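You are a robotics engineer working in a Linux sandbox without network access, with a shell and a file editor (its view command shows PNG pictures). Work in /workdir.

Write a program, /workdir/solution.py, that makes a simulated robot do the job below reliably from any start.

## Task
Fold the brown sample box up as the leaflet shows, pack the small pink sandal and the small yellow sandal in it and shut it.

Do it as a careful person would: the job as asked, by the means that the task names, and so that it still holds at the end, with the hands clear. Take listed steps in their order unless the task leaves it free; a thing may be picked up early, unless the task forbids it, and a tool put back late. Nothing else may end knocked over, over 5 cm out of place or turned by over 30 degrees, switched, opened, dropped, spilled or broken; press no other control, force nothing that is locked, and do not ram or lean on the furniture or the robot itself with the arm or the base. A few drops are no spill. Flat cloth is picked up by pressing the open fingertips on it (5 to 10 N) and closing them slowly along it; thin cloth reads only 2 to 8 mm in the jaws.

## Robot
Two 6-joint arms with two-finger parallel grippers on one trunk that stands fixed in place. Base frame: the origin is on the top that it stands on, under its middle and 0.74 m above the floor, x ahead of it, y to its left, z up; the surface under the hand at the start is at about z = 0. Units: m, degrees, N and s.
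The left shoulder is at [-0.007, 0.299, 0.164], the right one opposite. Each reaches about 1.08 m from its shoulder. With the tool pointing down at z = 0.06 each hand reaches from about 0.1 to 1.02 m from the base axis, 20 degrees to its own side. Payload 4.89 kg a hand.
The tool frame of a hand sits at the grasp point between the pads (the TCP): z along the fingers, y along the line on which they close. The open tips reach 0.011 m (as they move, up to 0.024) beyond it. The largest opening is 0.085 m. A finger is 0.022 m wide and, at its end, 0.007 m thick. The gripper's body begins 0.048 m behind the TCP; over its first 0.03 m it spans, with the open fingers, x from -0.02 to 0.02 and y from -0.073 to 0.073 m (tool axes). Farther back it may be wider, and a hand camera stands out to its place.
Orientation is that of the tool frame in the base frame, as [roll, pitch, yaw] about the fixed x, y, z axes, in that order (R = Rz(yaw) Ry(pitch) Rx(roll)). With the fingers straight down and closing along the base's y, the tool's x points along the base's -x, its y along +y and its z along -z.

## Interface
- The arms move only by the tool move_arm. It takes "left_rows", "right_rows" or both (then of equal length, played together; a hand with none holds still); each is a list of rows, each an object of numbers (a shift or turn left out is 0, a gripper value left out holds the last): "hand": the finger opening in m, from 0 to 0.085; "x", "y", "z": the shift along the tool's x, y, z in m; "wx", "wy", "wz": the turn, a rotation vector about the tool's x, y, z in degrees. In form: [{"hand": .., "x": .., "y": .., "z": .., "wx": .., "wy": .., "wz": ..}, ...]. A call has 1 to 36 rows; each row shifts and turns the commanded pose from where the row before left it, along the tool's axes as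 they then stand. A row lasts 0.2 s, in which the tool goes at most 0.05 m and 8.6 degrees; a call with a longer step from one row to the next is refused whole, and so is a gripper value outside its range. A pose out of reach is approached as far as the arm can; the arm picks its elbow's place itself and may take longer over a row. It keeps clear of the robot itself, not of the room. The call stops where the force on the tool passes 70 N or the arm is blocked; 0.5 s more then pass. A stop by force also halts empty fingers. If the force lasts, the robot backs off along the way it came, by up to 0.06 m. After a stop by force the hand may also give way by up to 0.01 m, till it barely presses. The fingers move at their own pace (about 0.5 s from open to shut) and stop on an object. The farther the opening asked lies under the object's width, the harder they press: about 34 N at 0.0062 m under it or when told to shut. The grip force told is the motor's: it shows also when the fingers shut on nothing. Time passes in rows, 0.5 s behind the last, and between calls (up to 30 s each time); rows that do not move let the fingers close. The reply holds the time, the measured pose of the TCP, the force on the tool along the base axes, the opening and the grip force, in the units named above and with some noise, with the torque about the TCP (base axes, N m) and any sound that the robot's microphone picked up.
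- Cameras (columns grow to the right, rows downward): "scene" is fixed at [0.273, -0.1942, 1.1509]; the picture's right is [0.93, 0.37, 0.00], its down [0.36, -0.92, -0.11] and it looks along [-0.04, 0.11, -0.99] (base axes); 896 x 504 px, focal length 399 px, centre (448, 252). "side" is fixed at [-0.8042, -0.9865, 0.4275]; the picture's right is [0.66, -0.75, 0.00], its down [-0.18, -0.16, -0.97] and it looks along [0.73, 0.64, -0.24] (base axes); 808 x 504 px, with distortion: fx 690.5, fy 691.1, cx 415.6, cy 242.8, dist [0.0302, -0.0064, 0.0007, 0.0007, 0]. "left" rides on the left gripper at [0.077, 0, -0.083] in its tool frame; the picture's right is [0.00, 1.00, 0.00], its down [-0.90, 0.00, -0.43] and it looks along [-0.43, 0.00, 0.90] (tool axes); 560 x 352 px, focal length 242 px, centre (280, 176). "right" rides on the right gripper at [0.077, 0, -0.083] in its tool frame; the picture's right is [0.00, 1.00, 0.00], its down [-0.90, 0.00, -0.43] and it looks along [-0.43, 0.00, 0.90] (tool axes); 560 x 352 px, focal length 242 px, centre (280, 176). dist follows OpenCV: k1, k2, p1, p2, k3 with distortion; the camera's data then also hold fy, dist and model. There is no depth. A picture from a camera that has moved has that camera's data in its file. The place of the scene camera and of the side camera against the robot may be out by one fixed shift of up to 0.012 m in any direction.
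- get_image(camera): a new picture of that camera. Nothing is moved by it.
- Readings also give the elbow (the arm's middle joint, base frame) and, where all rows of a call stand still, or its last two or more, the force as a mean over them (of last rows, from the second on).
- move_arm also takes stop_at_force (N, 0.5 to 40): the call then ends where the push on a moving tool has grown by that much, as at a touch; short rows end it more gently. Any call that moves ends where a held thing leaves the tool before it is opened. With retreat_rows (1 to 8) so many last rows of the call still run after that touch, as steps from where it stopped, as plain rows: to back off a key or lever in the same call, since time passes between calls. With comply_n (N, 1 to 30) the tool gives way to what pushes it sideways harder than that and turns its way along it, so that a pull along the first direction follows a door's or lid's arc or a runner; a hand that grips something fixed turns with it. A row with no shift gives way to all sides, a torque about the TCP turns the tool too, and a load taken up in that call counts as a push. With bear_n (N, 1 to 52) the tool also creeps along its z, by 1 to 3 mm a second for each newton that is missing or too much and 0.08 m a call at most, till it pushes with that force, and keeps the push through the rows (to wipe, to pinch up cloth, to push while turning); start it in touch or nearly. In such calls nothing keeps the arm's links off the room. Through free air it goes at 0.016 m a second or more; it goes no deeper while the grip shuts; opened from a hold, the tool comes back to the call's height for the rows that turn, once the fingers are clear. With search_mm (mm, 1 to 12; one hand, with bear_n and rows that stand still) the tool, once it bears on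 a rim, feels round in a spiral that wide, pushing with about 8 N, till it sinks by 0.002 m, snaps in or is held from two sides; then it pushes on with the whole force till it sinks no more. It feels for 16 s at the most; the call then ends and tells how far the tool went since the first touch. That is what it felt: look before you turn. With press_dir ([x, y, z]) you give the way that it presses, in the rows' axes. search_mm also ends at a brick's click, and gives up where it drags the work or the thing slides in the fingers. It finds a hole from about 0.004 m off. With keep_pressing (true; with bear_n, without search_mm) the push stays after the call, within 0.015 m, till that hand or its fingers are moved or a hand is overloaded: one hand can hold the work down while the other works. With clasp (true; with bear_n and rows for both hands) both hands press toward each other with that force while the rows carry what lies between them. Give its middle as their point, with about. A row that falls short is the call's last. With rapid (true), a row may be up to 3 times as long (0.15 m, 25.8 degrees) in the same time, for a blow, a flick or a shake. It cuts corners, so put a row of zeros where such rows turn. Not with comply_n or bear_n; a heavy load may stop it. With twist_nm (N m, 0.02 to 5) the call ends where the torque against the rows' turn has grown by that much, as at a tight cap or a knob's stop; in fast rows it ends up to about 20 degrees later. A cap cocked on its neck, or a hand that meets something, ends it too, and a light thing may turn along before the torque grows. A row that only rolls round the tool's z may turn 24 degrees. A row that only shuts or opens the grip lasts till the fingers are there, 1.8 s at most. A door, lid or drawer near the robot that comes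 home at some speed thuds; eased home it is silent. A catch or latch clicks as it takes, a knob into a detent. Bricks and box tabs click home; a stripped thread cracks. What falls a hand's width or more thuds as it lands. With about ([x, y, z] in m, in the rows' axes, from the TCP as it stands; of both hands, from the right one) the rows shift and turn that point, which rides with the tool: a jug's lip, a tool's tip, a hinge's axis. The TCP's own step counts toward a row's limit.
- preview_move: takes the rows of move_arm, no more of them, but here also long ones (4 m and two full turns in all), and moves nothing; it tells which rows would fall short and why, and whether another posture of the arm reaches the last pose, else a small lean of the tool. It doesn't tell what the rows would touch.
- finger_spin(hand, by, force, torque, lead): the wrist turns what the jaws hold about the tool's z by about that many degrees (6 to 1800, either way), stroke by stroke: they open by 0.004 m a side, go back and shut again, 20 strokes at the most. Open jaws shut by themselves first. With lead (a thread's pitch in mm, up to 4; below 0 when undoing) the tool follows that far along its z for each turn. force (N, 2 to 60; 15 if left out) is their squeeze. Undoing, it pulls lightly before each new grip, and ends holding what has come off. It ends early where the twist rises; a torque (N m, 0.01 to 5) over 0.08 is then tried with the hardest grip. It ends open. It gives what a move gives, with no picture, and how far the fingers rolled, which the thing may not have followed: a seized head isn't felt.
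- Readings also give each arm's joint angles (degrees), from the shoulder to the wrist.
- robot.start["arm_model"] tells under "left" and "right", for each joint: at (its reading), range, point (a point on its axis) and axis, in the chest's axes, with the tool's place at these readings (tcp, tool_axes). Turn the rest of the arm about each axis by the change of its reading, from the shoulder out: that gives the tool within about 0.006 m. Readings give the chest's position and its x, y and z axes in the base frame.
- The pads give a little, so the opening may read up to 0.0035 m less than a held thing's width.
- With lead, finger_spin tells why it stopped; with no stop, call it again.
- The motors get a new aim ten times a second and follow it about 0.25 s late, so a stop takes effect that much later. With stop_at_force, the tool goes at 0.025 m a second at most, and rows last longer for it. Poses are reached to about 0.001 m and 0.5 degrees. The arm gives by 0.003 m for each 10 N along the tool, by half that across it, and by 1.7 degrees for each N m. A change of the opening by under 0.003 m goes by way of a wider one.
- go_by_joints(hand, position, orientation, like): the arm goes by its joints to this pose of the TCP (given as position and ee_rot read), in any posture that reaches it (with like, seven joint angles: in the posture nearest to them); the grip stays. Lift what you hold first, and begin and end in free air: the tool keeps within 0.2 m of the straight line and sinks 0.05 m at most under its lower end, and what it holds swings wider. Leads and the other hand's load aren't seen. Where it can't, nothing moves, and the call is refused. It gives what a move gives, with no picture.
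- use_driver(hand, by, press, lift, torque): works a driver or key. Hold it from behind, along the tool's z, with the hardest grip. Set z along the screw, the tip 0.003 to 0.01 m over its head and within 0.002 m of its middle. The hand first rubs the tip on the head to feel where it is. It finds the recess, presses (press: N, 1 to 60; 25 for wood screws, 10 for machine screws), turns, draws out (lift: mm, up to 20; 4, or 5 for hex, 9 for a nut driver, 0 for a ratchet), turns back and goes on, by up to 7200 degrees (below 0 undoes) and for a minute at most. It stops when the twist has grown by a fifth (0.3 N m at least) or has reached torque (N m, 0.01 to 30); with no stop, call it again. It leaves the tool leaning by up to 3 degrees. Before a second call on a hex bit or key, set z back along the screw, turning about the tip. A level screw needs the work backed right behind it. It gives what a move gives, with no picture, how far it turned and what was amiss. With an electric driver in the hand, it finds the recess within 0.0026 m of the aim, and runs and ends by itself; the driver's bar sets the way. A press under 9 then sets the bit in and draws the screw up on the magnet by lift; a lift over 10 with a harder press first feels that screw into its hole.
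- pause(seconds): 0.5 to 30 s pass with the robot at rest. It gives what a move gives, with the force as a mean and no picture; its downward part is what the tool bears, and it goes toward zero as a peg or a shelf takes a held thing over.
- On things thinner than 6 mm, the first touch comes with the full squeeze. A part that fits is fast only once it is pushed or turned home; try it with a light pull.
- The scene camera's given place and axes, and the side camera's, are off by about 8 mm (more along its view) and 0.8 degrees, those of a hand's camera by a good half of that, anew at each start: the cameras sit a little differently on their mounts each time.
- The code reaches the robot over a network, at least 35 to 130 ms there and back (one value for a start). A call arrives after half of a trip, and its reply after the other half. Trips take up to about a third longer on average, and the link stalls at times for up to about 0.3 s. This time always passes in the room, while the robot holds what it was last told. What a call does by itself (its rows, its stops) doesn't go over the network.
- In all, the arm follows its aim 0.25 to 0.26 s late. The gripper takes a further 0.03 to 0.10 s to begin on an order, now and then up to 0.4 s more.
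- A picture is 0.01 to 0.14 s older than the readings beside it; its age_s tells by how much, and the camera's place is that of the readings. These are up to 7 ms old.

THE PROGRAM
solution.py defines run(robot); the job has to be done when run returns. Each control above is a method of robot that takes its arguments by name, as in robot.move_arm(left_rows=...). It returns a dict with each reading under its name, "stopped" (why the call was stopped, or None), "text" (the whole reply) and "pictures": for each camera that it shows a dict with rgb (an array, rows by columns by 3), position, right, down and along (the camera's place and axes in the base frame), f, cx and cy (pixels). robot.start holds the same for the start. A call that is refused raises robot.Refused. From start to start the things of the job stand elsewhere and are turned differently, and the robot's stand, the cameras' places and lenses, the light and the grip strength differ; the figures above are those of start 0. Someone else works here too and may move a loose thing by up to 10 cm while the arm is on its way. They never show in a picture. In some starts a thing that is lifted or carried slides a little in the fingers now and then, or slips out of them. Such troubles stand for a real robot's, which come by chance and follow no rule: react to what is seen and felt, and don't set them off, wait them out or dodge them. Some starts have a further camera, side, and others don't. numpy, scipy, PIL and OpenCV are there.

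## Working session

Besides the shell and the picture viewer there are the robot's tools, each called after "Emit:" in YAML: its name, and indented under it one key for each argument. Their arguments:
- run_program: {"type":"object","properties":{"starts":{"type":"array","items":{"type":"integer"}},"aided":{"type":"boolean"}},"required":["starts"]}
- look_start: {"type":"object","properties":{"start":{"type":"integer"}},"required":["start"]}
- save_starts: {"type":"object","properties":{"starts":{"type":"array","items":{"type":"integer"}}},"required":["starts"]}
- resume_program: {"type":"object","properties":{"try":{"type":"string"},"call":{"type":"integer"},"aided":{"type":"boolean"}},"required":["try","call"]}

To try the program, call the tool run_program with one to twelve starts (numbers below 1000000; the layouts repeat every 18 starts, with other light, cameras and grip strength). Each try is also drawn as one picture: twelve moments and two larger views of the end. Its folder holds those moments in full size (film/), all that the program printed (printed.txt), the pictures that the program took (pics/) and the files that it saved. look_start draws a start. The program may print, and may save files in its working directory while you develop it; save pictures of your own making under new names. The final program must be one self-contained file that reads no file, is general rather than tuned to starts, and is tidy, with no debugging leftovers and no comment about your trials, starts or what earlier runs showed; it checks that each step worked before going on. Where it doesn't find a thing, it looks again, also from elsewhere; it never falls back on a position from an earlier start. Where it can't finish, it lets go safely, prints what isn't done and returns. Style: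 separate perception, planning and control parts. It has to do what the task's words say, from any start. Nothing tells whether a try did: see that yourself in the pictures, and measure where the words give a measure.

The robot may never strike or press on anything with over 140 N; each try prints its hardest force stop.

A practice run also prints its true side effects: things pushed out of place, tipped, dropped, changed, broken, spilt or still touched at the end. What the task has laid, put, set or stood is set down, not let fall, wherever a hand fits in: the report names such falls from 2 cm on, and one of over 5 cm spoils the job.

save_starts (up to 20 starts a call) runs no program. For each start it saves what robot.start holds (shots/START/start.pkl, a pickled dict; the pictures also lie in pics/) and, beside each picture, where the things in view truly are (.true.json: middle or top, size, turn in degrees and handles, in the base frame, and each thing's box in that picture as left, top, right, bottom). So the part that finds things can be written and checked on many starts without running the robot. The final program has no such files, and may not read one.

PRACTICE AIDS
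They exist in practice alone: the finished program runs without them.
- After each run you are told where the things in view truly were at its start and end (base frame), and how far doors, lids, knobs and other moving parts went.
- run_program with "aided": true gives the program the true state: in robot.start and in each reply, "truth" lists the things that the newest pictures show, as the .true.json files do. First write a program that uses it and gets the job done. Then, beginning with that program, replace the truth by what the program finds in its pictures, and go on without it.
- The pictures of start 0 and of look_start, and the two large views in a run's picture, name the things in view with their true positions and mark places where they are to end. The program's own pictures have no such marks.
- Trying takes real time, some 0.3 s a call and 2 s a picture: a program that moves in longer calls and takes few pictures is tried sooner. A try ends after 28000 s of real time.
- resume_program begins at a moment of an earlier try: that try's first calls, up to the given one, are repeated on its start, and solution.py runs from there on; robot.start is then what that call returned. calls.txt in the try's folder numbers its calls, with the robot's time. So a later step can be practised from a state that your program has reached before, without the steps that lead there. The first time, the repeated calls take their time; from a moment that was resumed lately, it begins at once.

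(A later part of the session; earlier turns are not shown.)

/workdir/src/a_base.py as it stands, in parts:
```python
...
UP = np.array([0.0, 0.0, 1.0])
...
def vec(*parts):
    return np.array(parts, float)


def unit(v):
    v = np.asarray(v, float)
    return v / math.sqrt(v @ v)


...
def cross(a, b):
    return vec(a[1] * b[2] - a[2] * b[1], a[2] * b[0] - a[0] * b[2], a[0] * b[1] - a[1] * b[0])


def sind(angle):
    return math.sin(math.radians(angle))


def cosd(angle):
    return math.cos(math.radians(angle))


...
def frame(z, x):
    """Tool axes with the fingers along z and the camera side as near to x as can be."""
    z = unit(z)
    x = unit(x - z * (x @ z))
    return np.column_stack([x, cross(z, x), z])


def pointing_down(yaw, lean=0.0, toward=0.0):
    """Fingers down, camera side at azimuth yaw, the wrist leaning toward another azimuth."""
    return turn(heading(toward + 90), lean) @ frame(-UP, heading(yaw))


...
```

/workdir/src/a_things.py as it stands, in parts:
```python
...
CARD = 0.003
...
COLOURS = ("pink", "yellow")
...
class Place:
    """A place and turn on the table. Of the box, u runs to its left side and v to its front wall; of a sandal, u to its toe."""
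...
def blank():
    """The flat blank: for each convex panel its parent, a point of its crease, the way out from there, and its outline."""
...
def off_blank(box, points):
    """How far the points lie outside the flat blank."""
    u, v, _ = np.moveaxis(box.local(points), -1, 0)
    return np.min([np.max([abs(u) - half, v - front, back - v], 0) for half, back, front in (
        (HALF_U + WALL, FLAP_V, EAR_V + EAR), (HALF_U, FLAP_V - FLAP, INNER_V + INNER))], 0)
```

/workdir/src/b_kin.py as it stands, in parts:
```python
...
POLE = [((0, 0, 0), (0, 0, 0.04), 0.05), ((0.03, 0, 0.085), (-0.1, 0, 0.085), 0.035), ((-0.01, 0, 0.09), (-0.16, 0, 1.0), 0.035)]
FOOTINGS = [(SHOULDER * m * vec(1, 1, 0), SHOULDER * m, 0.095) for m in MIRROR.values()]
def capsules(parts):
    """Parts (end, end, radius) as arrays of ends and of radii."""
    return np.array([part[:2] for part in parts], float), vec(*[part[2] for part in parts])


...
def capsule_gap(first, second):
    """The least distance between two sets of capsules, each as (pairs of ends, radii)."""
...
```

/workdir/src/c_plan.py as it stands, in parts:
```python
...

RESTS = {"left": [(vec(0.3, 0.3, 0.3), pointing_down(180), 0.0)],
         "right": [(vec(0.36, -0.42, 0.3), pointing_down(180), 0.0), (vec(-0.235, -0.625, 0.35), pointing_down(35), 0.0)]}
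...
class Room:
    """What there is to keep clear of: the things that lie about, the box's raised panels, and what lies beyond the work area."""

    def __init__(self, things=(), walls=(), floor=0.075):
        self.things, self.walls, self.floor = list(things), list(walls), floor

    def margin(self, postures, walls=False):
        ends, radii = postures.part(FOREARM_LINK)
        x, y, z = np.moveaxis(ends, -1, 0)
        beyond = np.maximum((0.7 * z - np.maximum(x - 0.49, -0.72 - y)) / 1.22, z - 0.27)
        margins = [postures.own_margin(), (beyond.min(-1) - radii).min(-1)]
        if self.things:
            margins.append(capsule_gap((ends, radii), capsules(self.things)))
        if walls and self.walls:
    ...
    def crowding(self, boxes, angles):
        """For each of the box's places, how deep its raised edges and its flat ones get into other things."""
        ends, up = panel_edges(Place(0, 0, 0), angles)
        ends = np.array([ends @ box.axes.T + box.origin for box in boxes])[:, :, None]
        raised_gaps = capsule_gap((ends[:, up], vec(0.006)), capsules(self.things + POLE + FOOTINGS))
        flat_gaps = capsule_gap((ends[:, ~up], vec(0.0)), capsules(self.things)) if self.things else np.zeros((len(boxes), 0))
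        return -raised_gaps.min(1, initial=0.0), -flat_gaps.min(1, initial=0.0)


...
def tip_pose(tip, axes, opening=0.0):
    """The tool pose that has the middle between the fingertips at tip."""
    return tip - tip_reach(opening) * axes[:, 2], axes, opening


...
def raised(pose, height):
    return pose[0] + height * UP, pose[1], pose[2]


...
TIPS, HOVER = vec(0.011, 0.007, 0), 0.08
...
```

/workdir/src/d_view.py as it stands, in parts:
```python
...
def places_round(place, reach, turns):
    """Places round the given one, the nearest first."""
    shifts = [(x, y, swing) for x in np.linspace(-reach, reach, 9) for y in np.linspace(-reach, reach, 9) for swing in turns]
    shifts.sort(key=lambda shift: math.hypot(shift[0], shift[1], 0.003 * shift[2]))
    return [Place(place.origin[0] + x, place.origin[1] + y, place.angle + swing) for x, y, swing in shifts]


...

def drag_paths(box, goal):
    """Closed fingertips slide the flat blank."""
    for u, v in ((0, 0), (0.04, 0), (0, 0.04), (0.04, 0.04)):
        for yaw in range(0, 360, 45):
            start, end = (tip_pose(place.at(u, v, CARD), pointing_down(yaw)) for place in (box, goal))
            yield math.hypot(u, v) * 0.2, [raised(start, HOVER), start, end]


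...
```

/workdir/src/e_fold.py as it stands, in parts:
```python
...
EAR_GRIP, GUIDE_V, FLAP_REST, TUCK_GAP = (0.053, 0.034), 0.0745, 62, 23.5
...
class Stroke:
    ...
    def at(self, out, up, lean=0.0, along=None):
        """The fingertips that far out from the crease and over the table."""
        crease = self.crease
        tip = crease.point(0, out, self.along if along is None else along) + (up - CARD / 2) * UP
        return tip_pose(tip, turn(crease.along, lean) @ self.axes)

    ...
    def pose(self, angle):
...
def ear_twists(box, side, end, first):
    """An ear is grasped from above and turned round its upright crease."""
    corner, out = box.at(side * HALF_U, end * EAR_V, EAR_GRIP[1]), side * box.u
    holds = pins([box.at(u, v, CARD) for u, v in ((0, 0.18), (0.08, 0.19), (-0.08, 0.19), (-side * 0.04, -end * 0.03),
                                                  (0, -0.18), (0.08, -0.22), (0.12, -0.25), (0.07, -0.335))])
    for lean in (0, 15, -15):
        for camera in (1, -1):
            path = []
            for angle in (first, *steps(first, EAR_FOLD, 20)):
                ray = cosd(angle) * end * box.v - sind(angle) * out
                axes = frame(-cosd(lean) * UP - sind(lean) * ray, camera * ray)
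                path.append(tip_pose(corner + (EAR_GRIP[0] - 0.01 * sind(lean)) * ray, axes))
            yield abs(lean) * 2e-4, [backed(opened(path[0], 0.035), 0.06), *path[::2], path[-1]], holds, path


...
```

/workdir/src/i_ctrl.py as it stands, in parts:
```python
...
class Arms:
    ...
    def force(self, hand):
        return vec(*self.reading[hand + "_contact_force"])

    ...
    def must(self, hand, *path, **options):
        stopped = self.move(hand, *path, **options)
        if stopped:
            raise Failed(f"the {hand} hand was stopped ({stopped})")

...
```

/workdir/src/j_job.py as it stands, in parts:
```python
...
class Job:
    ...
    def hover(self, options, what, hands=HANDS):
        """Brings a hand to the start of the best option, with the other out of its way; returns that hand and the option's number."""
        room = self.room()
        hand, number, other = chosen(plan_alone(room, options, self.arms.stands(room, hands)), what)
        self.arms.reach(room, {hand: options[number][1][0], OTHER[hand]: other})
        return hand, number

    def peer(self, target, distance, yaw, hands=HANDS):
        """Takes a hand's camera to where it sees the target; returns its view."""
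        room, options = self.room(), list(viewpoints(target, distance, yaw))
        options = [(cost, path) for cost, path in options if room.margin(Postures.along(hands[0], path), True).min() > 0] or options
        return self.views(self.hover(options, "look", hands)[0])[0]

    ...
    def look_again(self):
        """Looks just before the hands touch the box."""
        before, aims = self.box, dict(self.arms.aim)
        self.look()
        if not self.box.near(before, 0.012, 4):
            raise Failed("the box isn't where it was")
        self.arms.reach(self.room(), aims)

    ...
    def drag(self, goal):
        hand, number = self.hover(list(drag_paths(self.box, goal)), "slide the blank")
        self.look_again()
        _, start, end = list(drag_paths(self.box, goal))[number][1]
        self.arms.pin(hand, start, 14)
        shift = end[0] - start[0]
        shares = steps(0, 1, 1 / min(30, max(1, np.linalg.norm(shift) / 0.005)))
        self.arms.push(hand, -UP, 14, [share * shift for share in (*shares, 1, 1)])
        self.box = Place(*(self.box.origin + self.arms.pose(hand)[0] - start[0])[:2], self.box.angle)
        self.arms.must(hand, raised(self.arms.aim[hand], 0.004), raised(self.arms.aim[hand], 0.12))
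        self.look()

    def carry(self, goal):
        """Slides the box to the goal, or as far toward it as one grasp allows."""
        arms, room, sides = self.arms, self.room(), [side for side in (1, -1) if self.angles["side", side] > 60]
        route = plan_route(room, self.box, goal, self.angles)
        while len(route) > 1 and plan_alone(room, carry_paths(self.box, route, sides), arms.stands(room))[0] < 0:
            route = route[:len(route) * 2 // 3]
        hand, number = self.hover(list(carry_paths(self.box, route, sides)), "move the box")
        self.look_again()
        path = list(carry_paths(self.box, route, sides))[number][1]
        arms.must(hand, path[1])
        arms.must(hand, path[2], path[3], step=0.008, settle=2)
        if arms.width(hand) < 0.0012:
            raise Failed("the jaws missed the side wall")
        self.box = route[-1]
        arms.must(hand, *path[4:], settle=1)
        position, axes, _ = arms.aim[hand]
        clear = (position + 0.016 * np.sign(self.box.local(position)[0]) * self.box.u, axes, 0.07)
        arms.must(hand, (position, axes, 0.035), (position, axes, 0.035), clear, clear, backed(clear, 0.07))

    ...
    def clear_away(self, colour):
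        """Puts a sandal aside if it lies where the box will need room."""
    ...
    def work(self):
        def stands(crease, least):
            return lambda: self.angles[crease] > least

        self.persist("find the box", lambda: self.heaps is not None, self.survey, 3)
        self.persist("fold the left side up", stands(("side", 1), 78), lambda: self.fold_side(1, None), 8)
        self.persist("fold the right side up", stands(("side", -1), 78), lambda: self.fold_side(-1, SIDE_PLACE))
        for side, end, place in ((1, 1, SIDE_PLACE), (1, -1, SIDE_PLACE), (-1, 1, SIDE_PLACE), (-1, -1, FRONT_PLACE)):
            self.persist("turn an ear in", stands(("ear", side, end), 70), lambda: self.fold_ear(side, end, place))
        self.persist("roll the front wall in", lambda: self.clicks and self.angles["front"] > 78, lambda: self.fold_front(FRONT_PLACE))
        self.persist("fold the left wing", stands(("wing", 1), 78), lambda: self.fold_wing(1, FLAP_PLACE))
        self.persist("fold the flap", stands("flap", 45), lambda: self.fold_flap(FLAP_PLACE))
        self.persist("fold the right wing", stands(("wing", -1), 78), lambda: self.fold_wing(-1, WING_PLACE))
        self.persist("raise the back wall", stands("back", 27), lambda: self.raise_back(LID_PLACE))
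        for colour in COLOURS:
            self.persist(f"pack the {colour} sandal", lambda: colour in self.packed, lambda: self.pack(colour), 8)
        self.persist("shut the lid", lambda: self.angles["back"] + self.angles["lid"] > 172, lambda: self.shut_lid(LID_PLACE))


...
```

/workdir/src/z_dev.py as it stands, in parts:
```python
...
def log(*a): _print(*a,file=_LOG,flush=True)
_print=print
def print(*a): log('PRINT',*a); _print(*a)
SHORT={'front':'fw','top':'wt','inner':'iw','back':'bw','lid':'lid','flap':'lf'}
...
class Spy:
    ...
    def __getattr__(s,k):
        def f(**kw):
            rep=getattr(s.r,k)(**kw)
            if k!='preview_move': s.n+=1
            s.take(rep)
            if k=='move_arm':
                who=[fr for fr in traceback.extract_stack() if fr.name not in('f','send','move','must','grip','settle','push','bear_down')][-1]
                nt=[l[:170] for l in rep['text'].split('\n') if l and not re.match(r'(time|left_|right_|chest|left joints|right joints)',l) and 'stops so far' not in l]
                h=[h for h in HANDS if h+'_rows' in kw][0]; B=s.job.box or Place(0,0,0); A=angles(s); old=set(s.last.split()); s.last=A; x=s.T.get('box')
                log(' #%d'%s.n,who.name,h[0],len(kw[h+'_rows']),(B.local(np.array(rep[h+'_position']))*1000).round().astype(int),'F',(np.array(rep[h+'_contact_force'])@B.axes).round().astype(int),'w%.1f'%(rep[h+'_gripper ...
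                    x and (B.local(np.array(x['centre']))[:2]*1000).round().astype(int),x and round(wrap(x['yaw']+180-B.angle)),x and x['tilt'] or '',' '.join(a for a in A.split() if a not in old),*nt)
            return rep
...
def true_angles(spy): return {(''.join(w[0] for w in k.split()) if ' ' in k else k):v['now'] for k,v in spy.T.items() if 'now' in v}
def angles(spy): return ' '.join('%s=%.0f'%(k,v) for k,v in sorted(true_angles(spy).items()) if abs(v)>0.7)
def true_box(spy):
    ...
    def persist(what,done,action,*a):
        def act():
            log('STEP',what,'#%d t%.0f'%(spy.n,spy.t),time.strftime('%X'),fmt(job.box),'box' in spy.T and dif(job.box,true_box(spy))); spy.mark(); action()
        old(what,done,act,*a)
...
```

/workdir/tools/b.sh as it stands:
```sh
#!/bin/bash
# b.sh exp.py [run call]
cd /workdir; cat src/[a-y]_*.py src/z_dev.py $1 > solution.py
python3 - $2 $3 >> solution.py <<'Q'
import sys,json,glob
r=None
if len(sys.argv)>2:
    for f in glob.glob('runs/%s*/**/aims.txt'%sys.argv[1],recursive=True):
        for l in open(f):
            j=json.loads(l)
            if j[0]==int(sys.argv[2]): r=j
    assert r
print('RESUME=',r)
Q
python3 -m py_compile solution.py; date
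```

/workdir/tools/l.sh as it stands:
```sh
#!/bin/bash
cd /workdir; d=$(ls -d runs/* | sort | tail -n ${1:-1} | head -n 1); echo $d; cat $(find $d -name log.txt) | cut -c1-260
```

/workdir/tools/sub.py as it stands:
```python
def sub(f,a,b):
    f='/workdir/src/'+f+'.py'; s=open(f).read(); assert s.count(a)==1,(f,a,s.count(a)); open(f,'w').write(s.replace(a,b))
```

View /workdir/v/o.png

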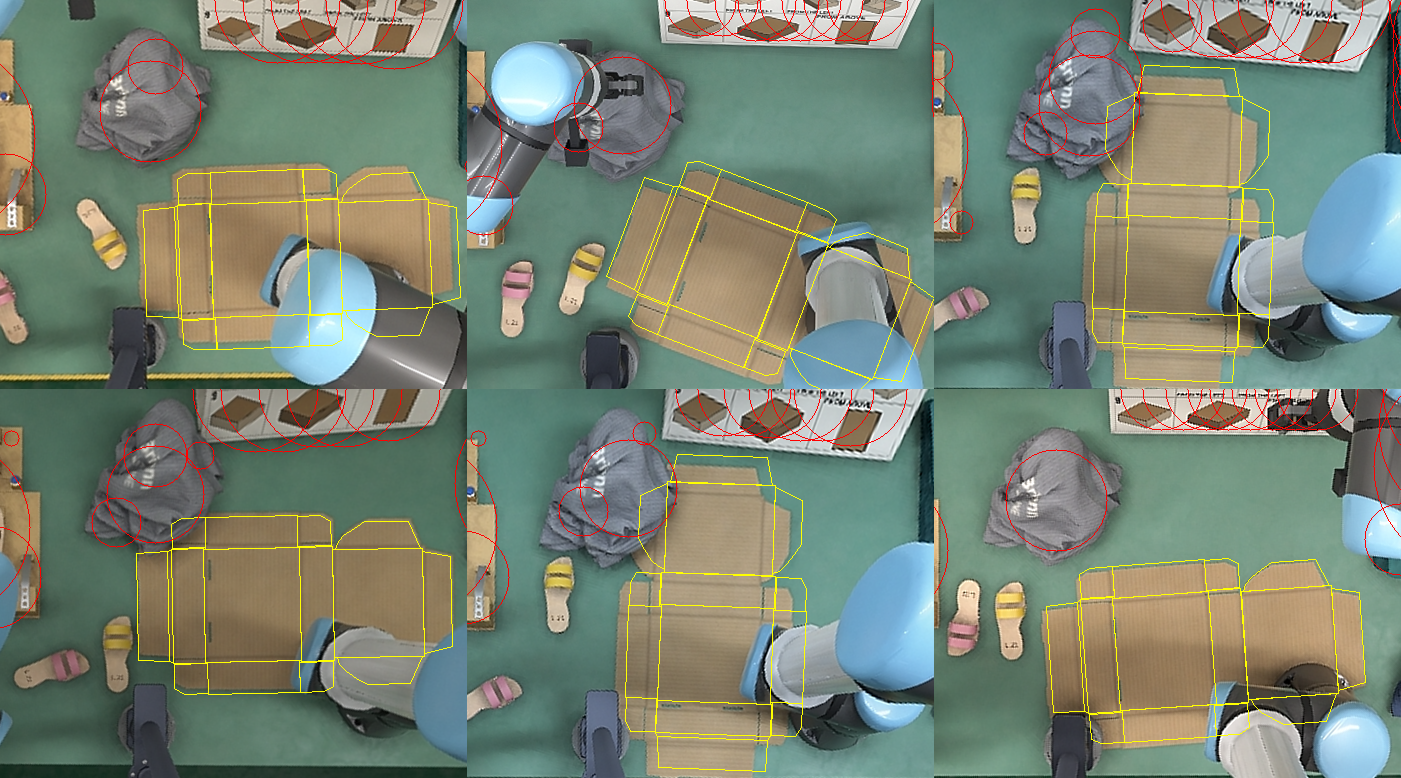

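```bash
cd /workdir && cp -r src old/src_ctx11 && cat > /tmp/e.py <<'E'
exec(open('/workdir/tools/sub.py').read())
sub('c_plan','''    """What there is to keep clear of: the things that lie about, the box's raised panels, and what lies beyond the work area."""

    def __init__(self, things=(), walls=(), floor=0.075):
        self.things, self.walls, self.floor = list(things), list(walls), floor
''','''    """What there is to keep clear of: heaps and loose things, the box's raised panels, and what lies beyond the work area."""

    def __init__(self, heaps=(), loose=(), walls=(), floor=0.075):
        self.things, self.walls, self.floor = [*heaps, *loose], list(walls), floor
        self.fringed = [*((*heap[:2], heap[2] + FRINGE) for heap in heaps), *loose]
''')
sub('c_plan','''capsules(self.things + POLE + FOOTINGS))
        flat_gaps = capsule_gap((ends[:, ~up], vec(0.0)), capsules(self.things))''','''capsules(self.fringed + POLE + FOOTINGS))
        flat_gaps = capsule_gap((ends[:, ~up], vec(0.0)), capsules(self.fringed))''')
sub('c_plan','''RESTS = {"left"''','''FRINGE = 0.025
RESTS = {"left"''')
sub('d_view','''    for u, v in ((0, 0), (0.04, 0), (0, 0.04), (0.04, 0.04)):
        for yaw in range(0, 360, 45):
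            start, end = (tip_pose(place.at(u, v, CARD), pointing_down(yaw)) for place in (box, goal))
            yield math.hypot(u, v) * 0.2, [raised(start, HOVER), start, end]
''','''    shift = goal.origin - box.origin
    for u in (0, 0.05, -0.05):
        for v in (0.04, 0, -0.04, -0.115, -0.18, -0.23):
            for yaw in range(0, 360, 45):
                start = tip_pose(box.at(u, v, CARD), pointing_down(yaw))
                lever = abs(cross(unit(shift), box.at(u, v) - load)[2])
                yield 0.1 * lever + 0.02 * abs(u), [raised(start, HOVER), start, (start[0] + shift, *start[1:])]
''')
sub('d_view','''def drag_paths(box, goal):
    """Closed fingertips slide the flat blank."""''','''def drag_load(box, heaps):
    """The point at which the flat blank resists sliding: its middle, or nearer a heap that lies on it."""
    middle = box.at(0, -0.06)
    upon = [heap[0] * vec(1, 1, 0) for heap in heaps if off_blank(box, heap[0]) < heap[2]]
    return np.mean([middle, *upon[:1] * 2], 0)


def drag_paths(box, goal, load):
    """Closed fingertips slide the flat blank, in line with its load if they can."""''')
sub('j_job','''        hand, number = self.hover(list(drag_paths(self.box, goal)), "slide the blank")
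        self.look_again()
        _, start, end = list(drag_paths(self.box, goal))[number][1]
''','''        options = list(drag_paths(self.box, goal, drag_load(self.box, self.heaps)))
        hand, number = self.hover(options, "slide the blank")
        self.look_again()
        _, start, end = options[number][1]
''')
sub('j_job','''    def carry(self, goal):''','''    def overlap(self, boxes):
        return Room(self.heaps).crowding(boxes, self.angles)[1]

    def pull_clear(self):
        """Slides the flat blank out from under what lies on it."""
        for colour in COLOURS:
            self.clear_away(colour)
        places = places_round(self.box, 0.1, (0,))
        self.drag(places[np.argmin(self.overlap(places))])

    def carry(self, goal):''')
sub('j_job','''        self.persist("fold the left side up"''','''        self.persist("pull the blank clear", lambda: self.overlap([self.box])[0] < 0.008, self.pull_clear)
        self.persist("fold the left side up"''')
sub('z_dev','''            rep=getattr(s.r,k)(**kw)
''','''            if time.time()-_T0>LIMIT: raise TimeoutError('WATCHDOG')
            t0=time.time(); rep=getattr(s.r,k)(**kw); t0=time.time()-t0
''')
sub('z_dev','''_print=print
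''','''_print=print; _T0=time.time(); LIMIT=1800
''')
sub('z_dev','''' '.join(a for a in A.split() if a not in old),*nt)''','''' '.join(a for a in A.split() if a not in old),'SLOW%.0f'%t0 if t0>6+len(kw[h+'_rows']) else '',*nt)''')
sub('z_dev','''if abs(v)>0.7)''','''if abs(v)>0.7)+''.join(' shirt=%.0f,%.0f'%tuple(2*round(500*x) for x in t['centre'][:2]) for k,t in spy.T.items() if k=='grey t-shirt')''')
E
python3 /tmp/e.py; cat > exp/pull.py <<'E'
LIMIT=420
def main(spy,job):
    job.persist("find the box", lambda: job.heaps is not None, job.survey, 3)
    def done(): o=job.overlap([job.box])[0]; log('overlap',o); return o<0.008
    job.persist("pull the blank clear", done, job.pull_clear)
    job.peer(vec(0.36,-0.12,0),0.34,180)
E
tools/b.sh exp/pull.py
```

```text
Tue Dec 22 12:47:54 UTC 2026
```

Emit:
run_program:
  starts: [24,13]
  aided: true

```text
start 24: the program ran to its end; ended at 103 s after 66 calls; force stops 0; side effects: none; picture: runs/069_start24/film.png
truly, at the start (base frame, m): brown sample box middle [0.142, -0.188, 0.002], turned -92.0 degrees; small pink sandal middle [0.073, 0.209, 0.015], turned -63.0 degrees; brown sample box inside top [0.144, -0.188, 0.003], turned -92.0 degrees; small yellow sandal middle [0.262, 0.076, 0.015], turned -1.0 degrees; grey t-shirt middle [0.43, -0.019, 0.048]; brown sample box left lid wing middle [0.376, -0.075, 0.003], turned to 0.0 degrees (shut 90.0, open 0.0); jewel stud middle [0.438, 0.234, 0.022], turned 0.0 degrees; box leaflet middle [0.627, -0.326, 0.133], turned -95.0 degrees; brown sample box lid flap middle [0.474, -0.198, 0.005], turned to -0.0 degrees (shut 90.0, open 0.0); low glitter strap middle [0.524, 0.302, 0.025], turned 0.0 degrees; tall silver strap middle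 [0.47, 0.302, 0.034], turned 0.0 degrees; folded teal t-shirt middle [0.467, -0.724, 0.029], turned -89.0 degrees; folded teal t-shirt middle [0.484, -0.719, 0.009], turned -91.0 degrees; brown sample box lid middle [0.368, -0.195, 0.003], turned to 0.3 degrees (shut 90.0, open 0.0); brown sample box left back ear middle [0.259, -0.061, 0.002], turned to -0.0 degrees (shut 90.0, open 0.0); bent shank middle [0.257, 0.212, 0.035], turned 0.0 degrees
truly, at the end (base frame, m): brown sample box middle [0.148, -0.267, 0.002], turned -95.0 degrees; small pink sandal middle [0.073, 0.209, 0.015], turned -63.0 degrees; brown sample box inside top [0.15, -0.267, 0.003], turned -95.0 degrees; small yellow sandal middle [0.3, 0.106, 0.016], turned 121.0 degrees; grey t-shirt middle [0.428, -0.034, 0.044]; brown sample box left lid wing middle [0.388, -0.167, 0.002], turned to 1.7 degrees (shut 90.0, open 0.0); brown sample box left back ear middle [0.272, -0.146, 0.002], turned to 0.2 degrees (shut 90.0, open 0.0); brown sample box lid middle [0.374, -0.286, 0.002], turned to 0.0 degrees (shut 90.0, open 0.0); brown sample box back wall middle [0.264, -0.277, 0.002], turned to 0.0 degrees (shut 90.0, open 0.0); brown sample box left side middle [0.16, -0.137, 0.002], turned to 0.1 degrees (shut 90.0, open 0.0); brown sample box lid flap middle [0.479, -0.295, 0.002], turned to 1.1 degrees (shut 90.0, open 0.0); box leaflet middle [0.627, -0.326, 0.133], turned -95.0 degrees; brown sample box right lid wing middle [0.367, -0.406, 0.002], turned to 1.1 degrees (shut 90.0, open 0.0); brown sample box right back ear middle [0.249, -0.406, 0.002], turned to 0.4 degrees (shut 90.0, open 0.0); brown sample box left front ear middle [0.048, -0.127, 0.002], turned to 0.1 degrees (shut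 90.0, open 0.0); bent shank middle [0.257, 0.212, 0.035], turned 0.0 degrees
truly, parts that move: brown sample box left lid wing turns from 90 (shut) to 0 (open) degrees: 0 at the start, 0 to 2.5 on the way, 1.7 at the end; brown sample box lid flap turns from 90 (shut) to 0 (open) degrees: -0 at the start, -0 to 2.8 on the way, 1.1 at the end; brown sample box lid turns from 90 (shut) to 0 (open) degrees: 0.3 at the start, 0 to 0.3 on the way, 0 at the end; brown sample box left back ear turns from 90 (shut) to 0 (open) degrees: -0 at the start, -0 to 0.2 on the way, 0.2 at the end; brown sample box front wall turns from 90 (shut) to 0 (open) degrees: -0 at the start, -0 to -0 on the way, -0 at the end; brown sample box wall top turns from 90 (shut) to 0 (open) degrees: 0 at the start, 0 to 0 on the way, 0 at the end; brown sample box left side turns from 90 (shut) to 0 (open) degrees: -0 at the start, -0 to 0.1 on the way, 0.1 at the end; brown sample box right side turns from 90 (shut) to 0 (open) degrees: -0 at the start, -0 to 0.3 on the way, 0.3 at the end
Trouble with the step 'pull the blank clear': the left hand was stopped (fell short)

start 13: the program ran to its end; ended at 101 s after 72 calls; force stops 0; side effects: none; picture: runs/069_start13/film.png
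truly, at the start (base frame, m): brown sample box middle [0.231, -0.195, 0.002], turned -179.0 degrees; small pink sandal middle [0.104, 0.17, 0.015], turned -73.0 degrees; brown sample box inside top [0.231, -0.197, 0.004], turned -179.0 degrees; small yellow sandal middle [0.133, 0.05, 0.015], turned 0.0 degrees; box leaflet middle [0.627, -0.297, 0.133], turned -85.0 degrees; grey t-shirt middle [0.43, -0.019, 0.048]; brown sample box left lid wing middle [0.354, -0.424, 0.002], turned to -0.0 degrees (shut 90.0, open 0.0); brown sample box left back ear middle [0.363, -0.306, 0.002], turned to 0.2 degrees (shut 90.0, open 0.0); brown sample box left front ear middle [0.36, -0.081, 0.003], turned to 0.4 degrees (shut 90.0, open 0.0); jewel stud middle [0.438, 0.234, 0.022], turned 0.0 degrees; brown sample box left side middle [0.362, -0.194, 0.002], turned to 0.0 degrees (shut 90.0, open 0.0); low glitter strap middle [0.524, 0.302, 0.025], turned 0.0 degrees; brown sample box lid middle [0.234, -0.422, 0.002], turned to 0.1 degrees (shut 90.0, open 0.0); tall silver strap middle [0.47, 0.302, 0.034], turned 0.0 degrees; folded teal t-shirt middle [0.467, -0.724, 0.029], turned -89.0 degrees; brown sample box lid flap middle [0.235, -0.528, 0.002], turned to -0.0 degrees (shut 90.0, open 0.0)
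truly, at the end (base frame, m): brown sample box middle [0.17, -0.217, 0.002], turned -177.0 degrees; small pink sandal middle [0.104, 0.17, 0.015], turned -73.0 degrees; brown sample box inside top [0.17, -0.219, 0.003], turned -177.0 degrees; small yellow sandal middle [0.376, 0.136, 0.017], turned 29.0 degrees; grey t-shirt middle [0.429, -0.02, 0.047]; brown sample box left front ear middle [0.294, -0.097, 0.002], turned to 0.8 degrees (shut 90.0, open 0.0); brown sample box left side middle [0.3, -0.21, 0.002], turned to 0.2 degrees (shut 90.0, open 0.0); brown sample box front wall middle [0.163, -0.101, 0.002], turned to -0.0 degrees (shut 90.0, open 0.0); brown sample box wall top middle [0.161, -0.069, 0.002], turned to 0.1 degrees (shut 90.0, open 0.0); brown sample box left back ear middle [0.306, -0.322, 0.002], turned to 0.2 degrees (shut 90.0, open 0.0); brown sample box inner wall middle [0.16, -0.037, 0.002], turned to 0.0 degrees (shut 90.0, open 0.0); box leaflet middle [0.627, -0.297, 0.133], turned -85.0 degrees; brown sample box back wall middle [0.176, -0.333, 0.002], turned to 0.0 degrees (shut 90.0, open 0.0); bent shank middle [0.257, 0.212, 0.035], turned 0.0 degrees; brown sample box left lid wing middle [0.302, -0.44, 0.002], turned to 0.2 degrees (shut 90.0, open 0.0); brown sample box right front ear middle [0.033, -0.112, 0.002], turned to 0.0 degrees (shut 90.0, open 0.0)
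truly, parts that move: brown sample box left lid wing turns from 90 (shut) to 0 (open) degrees: -0 at the start, -0 to 0.2 on the way, 0.2 at the end; brown sample box left back ear turns from 90 (shut) to 0 (open) degrees: 0.2 at the start, 0.2 to 0.2 on the way, 0.2 at the end; brown sample box left front ear turns from 90 (shut) to 0 (open) degrees: 0.4 at the start, 0.4 to 1.8 on the way, 0.8 at the end; brown sample box left side turns from 90 (shut) to 0 (open) degrees: 0 at the start, 0 to 0.2 on the way, 0.2 at the end; brown sample box lid turns from 90 (shut) to 0 (open) degrees: 0.1 at the start, 0 to 0.1 on the way, -0 at the end; brown sample box lid flap turns from 90 (shut) to 0 (open) degrees: -0 at the start, -0 to -0 on the way, 0 at the end; brown sample box front wall turns from 90 (shut) to 0 (open) degrees: 0.3 at the start, 0 to 0.9 on the way, -0 at the end; brown sample box wall top turns from 90 (shut) to 0 (open) degrees: 0.1 at the start, 0.1 to 0.1 on the way, 0.1 at the end
```

```bash
cd /workdir; tools/l.sh 2 | tail -n +11 | grep -v sandal; tools/l.sh 1 | tail -n +11 | grep -v sandal
```

```text
 #18 reach l 35 [ 243 -179  180] F [1 0 1] w0.4 [ 231 -195] 1   
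 #21 reach l 9 [-67 333 251] F [-1  0  0] w0.4 [ 0 -1] 0   
overlap 0.0540700851504525
STEP pull the blank clear #23 t43 12:48:49 (231,-194,0.9) [-0.3 0.9 0.1]
transfer 0.008 (('left', (180, 0, 0)), '(375,135,30.0)') 0.0s
 #24 reach l 25 [-72 249 147] F [0 1 0] w72.6 [ 0 -1] 0   
 #29 reach l 7 [167 340 146] F [ 0 -1 -1] w53.4 [ 0 -1] 0   
 #35 reach l 30 [  0  39 109] F [ 0 -1  0] w0.2 [ 0 -1] 0   
FIT #38 t69 (231,-194,0.9) [0.2 0.5 0.1] 145 1 [0.6 0.6 0.2]   0.2s
 #39 pin l 2 [ 0 39 31] F [0 0 0] w0.2 [ 0 -1] 0   
 #40 pin l 2 [ 0 40 27] F [-1  2  6] w0.2 [ 0 -1] 0  fw=1 lfe=2 
 #41 pin l 1 [ 0 40 27] F [ 0  0 11] w0.2 [ 0 -1] 0   
 #42 drag l 14 [-50  16  27] F [ 3  5 13] w0.2 [-32 -19] 2  lfe=1 
 #43 drag l 4 [ -2  41 140] F [0 0 0] w0.2 [17  5] 2  shirt=428,-20 
FIT #46 t77 (199,-214,2.7) [0.3 0.3 -2.9] 166 2 [0.4 0.6 0.1]   0.1s
overlap 0.021889065420764277
STEP pull the blank clear #46 t77 12:50:03 (199,-214,2.7) [0.3 0.3 -2.9]
 #47 reach l 2 [ -3  40 102] F [1 0 0] w0.2 [0 0] 0   
FIT #50 t79 (199,-213,2.7) [0.3 0.6 -2.9] 148 1 [0.5 0.7 0.2]   0.2s
 #51 pin l 2 [ 3 39 32] F [0 1 1] w0.2 [ 0 -1] 0   
 #52 pin l 2 [ 3 39 27] F [1 3 7] w0.2 [ 0 -1] 0   
 #53 pin l 1 [ 3 39 26] F [ 0  0 12] w0.2 [ 0 -1] 0   
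 #54 drag l 7 [-22  40  26] F [ 4  1 13] w0.2 [-15  -1] 0   
 #55 drag l 4 [ -4  42 142] F [0 0 0] w0.2 [ 7 -1] 0   
FIT #58 t86 (184,-215,3.6) [0.2 0.4 -4.2] 157 2 [0.4 0.5 0.1]   0.2s
overlap 0.012885425643907447
STEP pull the blank clear #58 t86 12:50:15 (184,-215,3.6) [0.2 0.4 -4.2]
 #59 reach l 5 [  48 -114  102] F [0 1 0] w0.2 [0 0] -1   
FIT #62 t88 (184,-214,3.7) [-0.1 0.9 0.2] 229 1 [0.2 0.6 0.1]   0.2s
 #63 pin l 2 [  51 -114   31] F [0 1 0] w0.2 [ 0 -1] -1   
 #64 pin l 2 [  51 -116   27] F [-1  1  8] w0.2 [ 0 -2] -1   
 #65 pin l 1 [  51 -116   26] F [-1  4 13] w0.2 [ 0 -2] -1   
 #66 drag l 7 [  28 -115   26] F [ 4  4 15] w0.2 [-14  -2] -1   
 #67 drag l 4 [  49 -115  139] F [0 0 0] w0.2 [ 8 -3] -1   
FIT #70 t94 (170,-216,3.4) [-0.3 1.0 1.0] 264 0 [0.2 0.6 0.1]   0.1s
overlap -0.0
 #71 reach l 24 [197  85 241] F [-1  0  0] w0.2 [ 0 -1] 0   
END #72 t100 12:50:29 lfe=1 shirt=428,-20
 #18 reach l 35 [  96 -177  180] F [0 0 0] w0.1 [ 142 -188] 88   
 #21 reach l 9 [328  -5 248] F [ 1  0 -1] w0.1 [-1  0] 0   
overlap 0.09134948468732094
STEP pull the blank clear #23 t44 12:48:49 (142,-187,88.2) [0.8 0.4 0.0]
transfer 0.008 (('left', (180, 0, 0)), '(300,105,120.0)') 0.0s
 #24 reach l 26 [ 267 -135  150] F [0 1 0] w72.0 [-1  0] 0   
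 #29 reach l 18 [ 316 -138  148] F [ 0  0 -1] w53.1 [-1  0] 0   
 #35 reach l 36 [  34 -234  122] F [0 0 0] w0.2 [-1  0] 0   
 #36 reach l 5 [   0 -233  105] F [-1  0  1] w0.2 [-1  0] 0   
FIT #39 t75 (142,-187,88.1) [0.6 0.1 -0.0] 165 1 [0.5 0.6 0.2]   0.2s
 #40 pin l 2 [  -2 -228   33] F [ 1  0 -1] w0.2 [-1  0] 0   
 #41 pin l 2 [  -1 -229   27] F [1 0 6] w0.2 [ 0 -1] 0  lf=2 llw=2 
 #42 pin l 1 [  -1 -229   27] F [ 3  3 11] w0.2 [ 0 -1] 0  lf=3 
 #43 drag l 22 [ -99 -233   27] F [ 7  0 14] w0.2 [-65  -7] -3  lf=1 rlw=1 shirt=428,-34 SLOW59
 #44 drag l 4 [   0 -229  140] F [ 1  0 -1] w0.2 [35 -3] -3  shirt=428,-32 
FIT #47 t85 (146,-251,84.9) [0.8 -0.1 3.7] 201 7 [0.4 0.5 0.1]  llw=0/2 0.4s
overlap 0.014427487270673153
STEP pull the blank clear #47 t85 12:50:32 (146,-251,84.9) [0.8 -0.1 3.7]
 #48 reach l 2 [  -1 -230  100] F [0 0 0] w0.2 [-1  0] 0   
PRINT Trouble with the step 'pull the blank clear': the left hand was stopped (fell short)
 #49 let_go l 3 [   0 -229  150] F [ 0 -1  0] w0.2 [-1  0] 0   
FIT #52 t88 (146,-251,84.9) [0.7 0.2 3.7] 201 3 [0.4 0.5 0.1]  llw=0/2 0.3s
overlap 0.014388678678565595
STEP pull the blank clear #52 t88 12:50:35 (146,-251,84.9) [0.7 0.2 3.7]
 #53 reach l 2 [   1 -229  109] F [ 0  0 -1] w0.2 [-1  0] 0   
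FIT #56 t89 (146,-251,84.9) [0.6 -0.2 3.7] 188 5 [0.4 0.5 0.1]  llw=0/2 0.2s
 #57 pin l 2 [   0 -229   32] F [0 0 0] w0.2 [-1  0] 0   
 #58 pin l 2 [   0 -230   27] F [1 1 7] w0.2 [-1  0] 0   
 #59 pin l 1 [  -1 -230   26] F [ 4  4 13] w0.2 [-1 -1] 0   
 #60 drag l 7 [ -25 -233   26] F [ 5  1 14] w0.2 [-17  -4] -1  shirt=428,-36 
 #61 drag l 4 [   1 -229  140] F [ 0  0 -1] w0.2 [10  1] 0  shirt=428,-34 
FIT #64 t96 (148,-266,85.1) [0.5 0.4 4.5] 204 2 [0.4 0.5 0.1]   0.2s
overlap 0.0005955385312138572
 #65 reach l 26 [ 164 -202  241] F [ 0  1 -1] w0.2 [-1  0] 0   
END #66 t102 12:51:02 lf=1 llw=2 rlw=1 shirt=428,-34
```

```bash
cd /workdir && ls runs/069_start24/pics | tail -4; ls runs/069_start24/film; python3 -c "
import cv2,glob,numpy as np
ims=[cv2.imread(sorted(glob.glob('runs/069_start%d/pics/*left.png'%s))[-1]) for s in (24,13)]
cv2.imwrite('v/o.png',np.hstack(ims))"
```

```text
075_right.json
075_right.png
078_left.json
078_left.png
00_0s.png
01_8s.png
02_15s.png
03_29s.png
04_40s.png
05_51s.png
06_65s.png
07_75s.png
08_85s.png
09_89s.png
10_96s.png
11_103s.png
```

View /workdir/v/o.png

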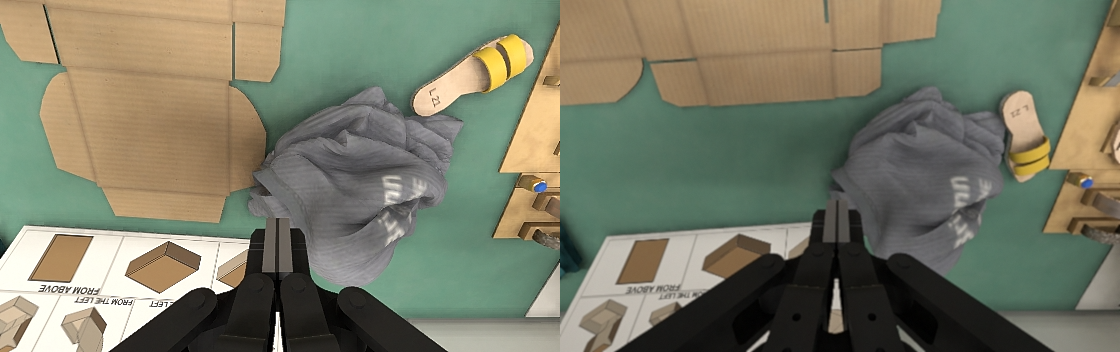

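```bash
cd /workdir && cat > exp/ear.py <<'E'
def main(spy,job):
    job.box=Place(0.159,-0.131,-3.8); A=job.arms
    path=list(ear_twists(job.box,-1,-1,-39))[5][3]
    A.aim={'left':path[0],'right':(*A.pose('right'),0.0)}
    for p in path[1:]:
        A.must('left',p,swing=8.4); log(spy.r and A.reading['left_moment'],A.force('right'))
E
tools/b.sh exp/ear.py 068_start30 144
```

```text
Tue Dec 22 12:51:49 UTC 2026
```

Emit:
resume_program:
  try: "068_start30"
  call: 162
  aided: true

```text
start 30: the program ran to its end; ended at 288 s after 9 calls; force stops 1, the hardest at 70 N; side effects: sample box flap is still touched; sample box right back ear is still touched; picture: runs/070_start30/film.png
truly, at the start (base frame, m): brown sample box middle [0.148, -0.155, 0.002], turned -176.0 degrees; small pink sandal middle [0.216, 0.194, 0.015], turned 172.0 degrees; brown sample box inside top [0.148, -0.157, 0.003], turned -176.0 degrees; small yellow sandal middle [0.211, 0.113, 0.015], turned 2.0 degrees; box leaflet middle [0.638, -0.274, 0.133], turned -90.0 degrees; grey t-shirt middle [0.43, 0.031, 0.047]; low glitter strap middle [0.524, 0.352, 0.025], turned 0.0 degrees; jewel stud middle [0.438, 0.284, 0.022], turned 0.0 degrees; tall silver strap middle [0.47, 0.352, 0.034], turned 0.0 degrees; padded heel pin middle [0.498, 0.436, 0.033], turned 0.0 degrees; folded teal t-shirt middle [0.467, -0.674, 0.029], turned -89.0 degrees; folded teal t-shirt middle [0.484, -0.669, 0.009], turned -91.0 degrees; right footbed middle [0.311, 0.344, 0.033], turned 0.0 degrees; bent shank middle [0.258, 0.262, 0.035], turned 0.0 degrees
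truly, at the end (base frame, m): brown sample box middle [0.205, -0.144, 0.052], turned 169.0 degrees; small pink sandal middle [0.216, 0.194, 0.015], turned 172.0 degrees; brown sample box inside top [0.204, -0.146, 0.052], turned 169.0 degrees; small yellow sandal middle [0.146, 0.134, 0.015], turned 2.0 degrees; brown sample box right back ear middle [0.09, -0.192, 0.046], turned to 142.2 degrees (shut 90.0, open 0.0); brown sample box right side middle [0.086, -0.135, 0.072], turned to 54.9 degrees (shut 90.0, open 0.0); brown sample box lid flap middle [0.145, -0.455, 0.002], turned to -0.0 degrees (shut 90.0, open 0.0); brown sample box left lid wing middle [0.282, -0.378, 0.002], turned to 0.3 degrees (shut 90.0, open 0.0); brown sample box right front ear middle [0.121, -0.08, 0.133], turned to 87.5 degrees (shut 90.0, open 0.0); brown sample box back wall middle [0.186, -0.243, 0.002], turned to 32.4 degrees (shut 90.0, open 0.0); brown sample box lid middle [0.165, -0.351, 0.002], turned to 1.7 degrees (shut 90.0, open 0.0); brown sample box right lid wing middle [0.047, -0.332, 0.002], turned to 0.2 degrees (shut 90.0, open 0.0); brown sample box left back ear middle [0.261, -0.242, 0.031], turned to 92.5 degrees (shut 90.0, open 0.0); brown sample box front wall middle [0.223, -0.05, 0.117], turned to 0.3 degrees (shut 90.0, open 0.0); brown sample box left side middle [0.303, -0.179, 0.076], turned to 86.3 degrees (shut 90.0, open 0.0); brown sample box left front ear middle [0.288, -0.106, 0.125], turned to 87.2 degrees (shut 90.0, open 0.0)
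truly, parts that move: brown sample box inner wall turns from 90 (shut) to 0 (open) degrees: -0 at the start, -0 to 1.9 on the way, 0.5 at the end; brown sample box front wall turns from 90 (shut) to 0 (open) degrees: -0 at the start, -4.3 to 4.2 on the way, 0.3 at the end; brown sample box left side turns from 90 (shut) to 0 (open) degrees: 0 at the start, 0 to 161.7 on the way, 86.3 at the end; brown sample box wall top turns from 90 (shut) to 0 (open) degrees: -0 at the start, -0.6 to 1.3 on the way, -0.5 at the end; brown sample box left front ear turns from 90 (shut) to 0 (open) degrees: -0 at the start, -78.8 to 159.1 on the way, 87.2 at the end; brown sample box back wall turns from 90 (shut) to 0 (open) degrees: -0 at the start, -5.2 to 32.4 on the way, 32.4 at the end; brown sample box right side turns from 90 (shut) to 0 (open) degrees: 0 at the start, 0 to 162 on the way, 54.9 at the end; brown sample box right front ear turns from 90 (shut) to 0 (open) degrees: -0 at the start, -78.9 to 160 on the way, 87.5 at the end
```

```bash
cd /workdir; tools/l.sh 1
```

```text
runs/070_start30
 #145 main l 3 [-117 -129   58] F [ 1 -2  0] w3.2 [ 2 -1] 0 3 bw=3 lbe=93 ls=87 rbe=-20 rfe=88 rs=88 
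[-0.19, -0.05, -0.07] [-4.1  6.2 36.2]
 #146 main l 3 [-102 -133   58] F [1 0 0] w3.2 [ 2 -1] 0 3 rbe=-2 rs=89 
[-0.07, -0.09, -0.09] [-3.9  6.  34.4]
 #147 main l 3 [ -91 -129   58] F [-13   5   2] w9.8 [16  0] -2 3 rs=90 
[0.23, 0.65, -0.84] [ 2.1  1.6 34. ]
 #148 main l 3 [ -76 -123   58] F [-10   2   2] w17.0 [38  3] -5 4 lid=1 
[0.07, 0.5, -0.76] [ 7.1  0.4 31.9]
 #149 main l 3 [ -59 -115   62] F [ 4 -9  7] w12.9 [53  5] -8  fw=4 ls=86 rbe=16 rs=77 
[-0.11, -0.31, -0.25] [ 7.6  2.4 33.2]
 #150 main l 3 [ -49 -104   71] F [ 13 -16  23] w11.7 [52  5] -8  rbe=42 rs=65 
[-0.19, -0.63, -0.33] [ 4.4  3.3 34.7]
 #151 main l 3 [-46 -90  78] F [ 14 -16  38] w10.7 [51  5] -8 2 bw=2 fw=1 rbe=63 rs=55 
[-0.43, -0.48, -0.36] [ 4.4  4.8 35.3]
 #152 main l 3 [-47 -73  82] F [20 -4 50] w10.7 [51  5] -8 4 bw=4 rbe=86 rs=48 
[-0.25, -0.77, -0.41] [ 4.4  4.4 33.5]
 #153 main l 3 [-57 -59  76] F [0 1 1] w2.8 [ 47 -10] -7 34 bw=32 lbe=92 lfe=87 lid=2 rbe=142 rs=55  stopped in row 3 (left hand): the force on the tool passed its limit at 70 N (the readings are from after the stop); the commanded pose is now the measured one
EXC Failed('the left hand was stopped (stopped in row 3 (left hand): the force on the tool passed its limit at 70 N (the readings are from after the stop); the commanded pose is now the measured one)') [('run', 1902), ('main', 1910), ('must', 1270)]
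END #153 t288 12:55:13 bw=32 lbe=92 lfe=87 lid=2 ls=86 rbe=142 rfe=88 rs=55
```

```bash
cd /workdir && cat > /tmp/e.py <<'E'
exec(open('/workdir/tools/sub.py').read())
sub('e_fold','''    """An ear is grasped from above and turned round its upright crease."""''','''    """An ear is grasped from above and turned round its upright crease, lifted a little where it passes the flat wall's edge."""''')
sub('e_fold','''                axes = frame(-cosd(lean) * UP - sind(lean) * ray, camera * ray)
                path.append(tip_pose(corner + (EAR_GRIP[0] - 0.01 * sind(lean)) * ray, axes))
''','''                lift = bool(path) * np.interp(angle, (30, 70), (5, 0))
                axes = frame(-cosd(lean - lift) * UP - sind(lean - lift) * ray, camera * ray)
                radius = EAR_GRIP[0] - 0.01 * sind(lean) - EAR_GRIP[1] * sind(lift)
                path.append(tip_pose(corner + radius * ray + EAR_GRIP[0] * sind(lift) * UP, axes))
''')
E
python3 /tmp/e.py; tools/b.sh exp/ear.py 068_start30 144
```

```text
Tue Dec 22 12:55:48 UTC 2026
```

Emit:
resume_program:
  try: "068_start30"
  call: 162
  aided: true

```text
start 30: the program ran to its end; ended at 290 s after 11 calls; force stops 0; side effects: sample box flap is still touched; sample box right back ear is still touched; sample box right side is still touched; picture: runs/071_start30/film.png
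truly, at the start (base frame, m): brown sample box middle [0.148, -0.155, 0.002], turned -176.0 degrees; small pink sandal middle [0.216, 0.194, 0.015], turned 172.0 degrees; brown sample box inside top [0.148, -0.157, 0.003], turned -176.0 degrees; small yellow sandal middle [0.211, 0.113, 0.015], turned 2.0 degrees; box leaflet middle [0.638, -0.274, 0.133], turned -90.0 degrees; grey t-shirt middle [0.43, 0.031, 0.047]; low glitter strap middle [0.524, 0.352, 0.025], turned 0.0 degrees; jewel stud middle [0.438, 0.284, 0.022], turned 0.0 degrees; tall silver strap middle [0.47, 0.352, 0.034], turned 0.0 degrees; padded heel pin middle [0.498, 0.436, 0.033], turned 0.0 degrees; folded teal t-shirt middle [0.467, -0.674, 0.029], turned -89.0 degrees; folded teal t-shirt middle [0.484, -0.669, 0.009], turned -91.0 degrees; right footbed middle [0.311, 0.344, 0.033], turned 0.0 degrees; bent shank middle [0.258, 0.262, 0.035], turned 0.0 degrees
truly, at the end (base frame, m): brown sample box middle [0.159, -0.132, 0.002], turned 176.0 degrees; small pink sandal middle [0.216, 0.194, 0.015], turned 172.0 degrees; brown sample box inside top [0.159, -0.133, 0.003], turned 176.0 degrees; small yellow sandal middle [0.146, 0.134, 0.015], turned 2.0 degrees; brown sample box right back ear middle [0.064, -0.181, 0.031], turned to 159.2 degrees (shut 90.0, open 0.0); brown sample box right side middle [0.057, -0.125, 0.031], turned to 87.7 degrees (shut 90.0, open 0.0); brown sample box lid flap middle [0.138, -0.463, 0.001], turned to -0.0 degrees (shut 90.0, open 0.0); brown sample box left lid wing middle [0.264, -0.369, 0.002], turned to 0.3 degrees (shut 90.0, open 0.0); brown sample box right front ear middle [0.092, -0.043, 0.032], turned to 87.7 degrees (shut 90.0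, open 0.0); brown sample box back wall middle [0.152, -0.247, 0.002], turned to -0.2 degrees (shut 90.0, open 0.0); brown sample box lid middle [0.145, -0.358, 0.002], turned to -0.1 degrees (shut 90.0, open 0.0); brown sample box left back ear middle [0.228, -0.218, 0.033], turned to 93.1 degrees (shut 90.0, open 0.0); brown sample box front wall middle [0.167, -0.016, 0.002], turned to 0.7 degrees (shut 90.0, open 0.0); brown sample box left side middle [0.262, -0.138, 0.031], turned to 86.7 degrees (shut 90.0, open 0.0); brown sample box right lid wing middle [0.025, -0.354, 0.002], turned to 0.1 degrees (shut 90.0, open 0.0); brown sample box left front ear middle [0.238, -0.052, 0.032], turned to 87.4 degrees (shut 90.0, open 0.0)
truly, parts that move: brown sample box right back ear turns from 90 (shut) to 0 (open) degrees: -38.6 at the start, -38.6 to 159.2 on the way, 159.2 at the end; brown sample box lid flap turns from 90 (shut) to 0 (open) degrees: -0.2 at the start, -0.2 to 0.5 on the way, -0 at the end; brown sample box left lid wing turns from 90 (shut) to 0 (open) degrees: 0.3 at the start, 0.3 to 0.3 on the way, 0.3 at the end; brown sample box right lid wing turns from 90 (shut) to 0 (open) degrees: 0.1 at the start, 0.1 to 0.1 on the way, 0.1 at the end; brown sample box right side turns from 90 (shut) to 0 (open) degrees: 87.5 at the start, 87.5 to 92 on the way, 87.7 at the end; brown sample box lid turns from 90 (shut) to 0 (open) degrees: -0 at the start, -0.1 to -0 on the way, -0.1 at the end; brown sample box back wall turns from 90 (shut) to 0 (open) degrees: 2.3 at the start, -1.4 to 2.3 on the way, -0.2 at the end; brown sample box left back ear turns from 90 (shut) to 0 (open) degrees: 93.1 at the start, 93.1 to 93.1 on the way, 93.1 at the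 end
```

```bash
cd /workdir; tools/l.sh 1
```

```text
runs/071_start30
 #145 main l 3 [-116 -126   63] F [ 0 -6  3] w3.2 [ 2 -1] 0 1 bw=-1 fw=1 lbe=93 ls=87 rbe=-21 rfe=88 rs=90 
[0.17, -0.09, -0.11] [-4.1  6.  36.4]
 #146 main l 3 [-101 -129   62] F [ 2 -4  1] w3.2 [ 2 -1] 0 1 rbe=-2 
[0.17, -0.15, -0.14] [-3.7  5.9 34.9]
 #147 main l 3 [ -87 -127   63] F [ 1 -5  2] w3.2 [ 2 -1] 0 1 rbe=17 rs=89 
[0.09, -0.05, -0.03] [-3.1  5.5 36.5]
 #148 main l 3 [ -74 -120   62] F [ 4 -4  1] w3.2 [ 2 -1] 0  rbe=36 
[-0.21, -0.2, -0.05] [-3.7  5.  36.8]
 #149 main l 3 [ -62 -111   60] F [ 4 -3  0] w2.4 [ 1 -1] 0 1 lfe=87 rbe=54 rs=91 
[-0.29, -0.17, -0.03] [-3.9  5.3 35.4]
 #150 main l 3 [-54 -99  58] F [ 1 -2  1] w2.4 [ 1 -1] 0  rbe=72 rs=92 
[-0.23, -0.23, 0.0] [-4.   5.2 36. ]
 #151 main l 3 [-52 -83  58] F [ 1 -2  2] w3.2 [ 1 -1] 0  rbe=92 
[-0.06, 0.06, 0.05] [-4.1  4.  36.4]
 #152 main l 3 [-55 -67  59] F [-1 -5  2] w3.2 [ 1 -1] 0  rbe=111 
[0.0, 0.01, 0.18] [-2.1  4.9 35.4]
 #153 main l 3 [-62 -54  60] F [ 1 -5  4] w3.2 [ 1 -1] 0  rbe=129 
[0.2, -0.02, 0.23] [-2.7  5.6 35.2]
 #154 main l 3 [-74 -44  60] F [ 3 -7  6] w3.2 [ 1 -1] 0  rbe=148 
[0.34, 0.0, 0.22] [-3.5  4.9 35.5]
 #155 main l 3 [-86 -39  61] F [  8 -13   3] w4.8 [ 0 -1] 0  rbe=159 rs=88 
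[-0.18, -0.44, -1.12] [-3.   5.2 36.3]
END #155 t290 12:56:07 lbe=93 lfe=87 ls=87 rbe=159 rfe=88 rs=88
```

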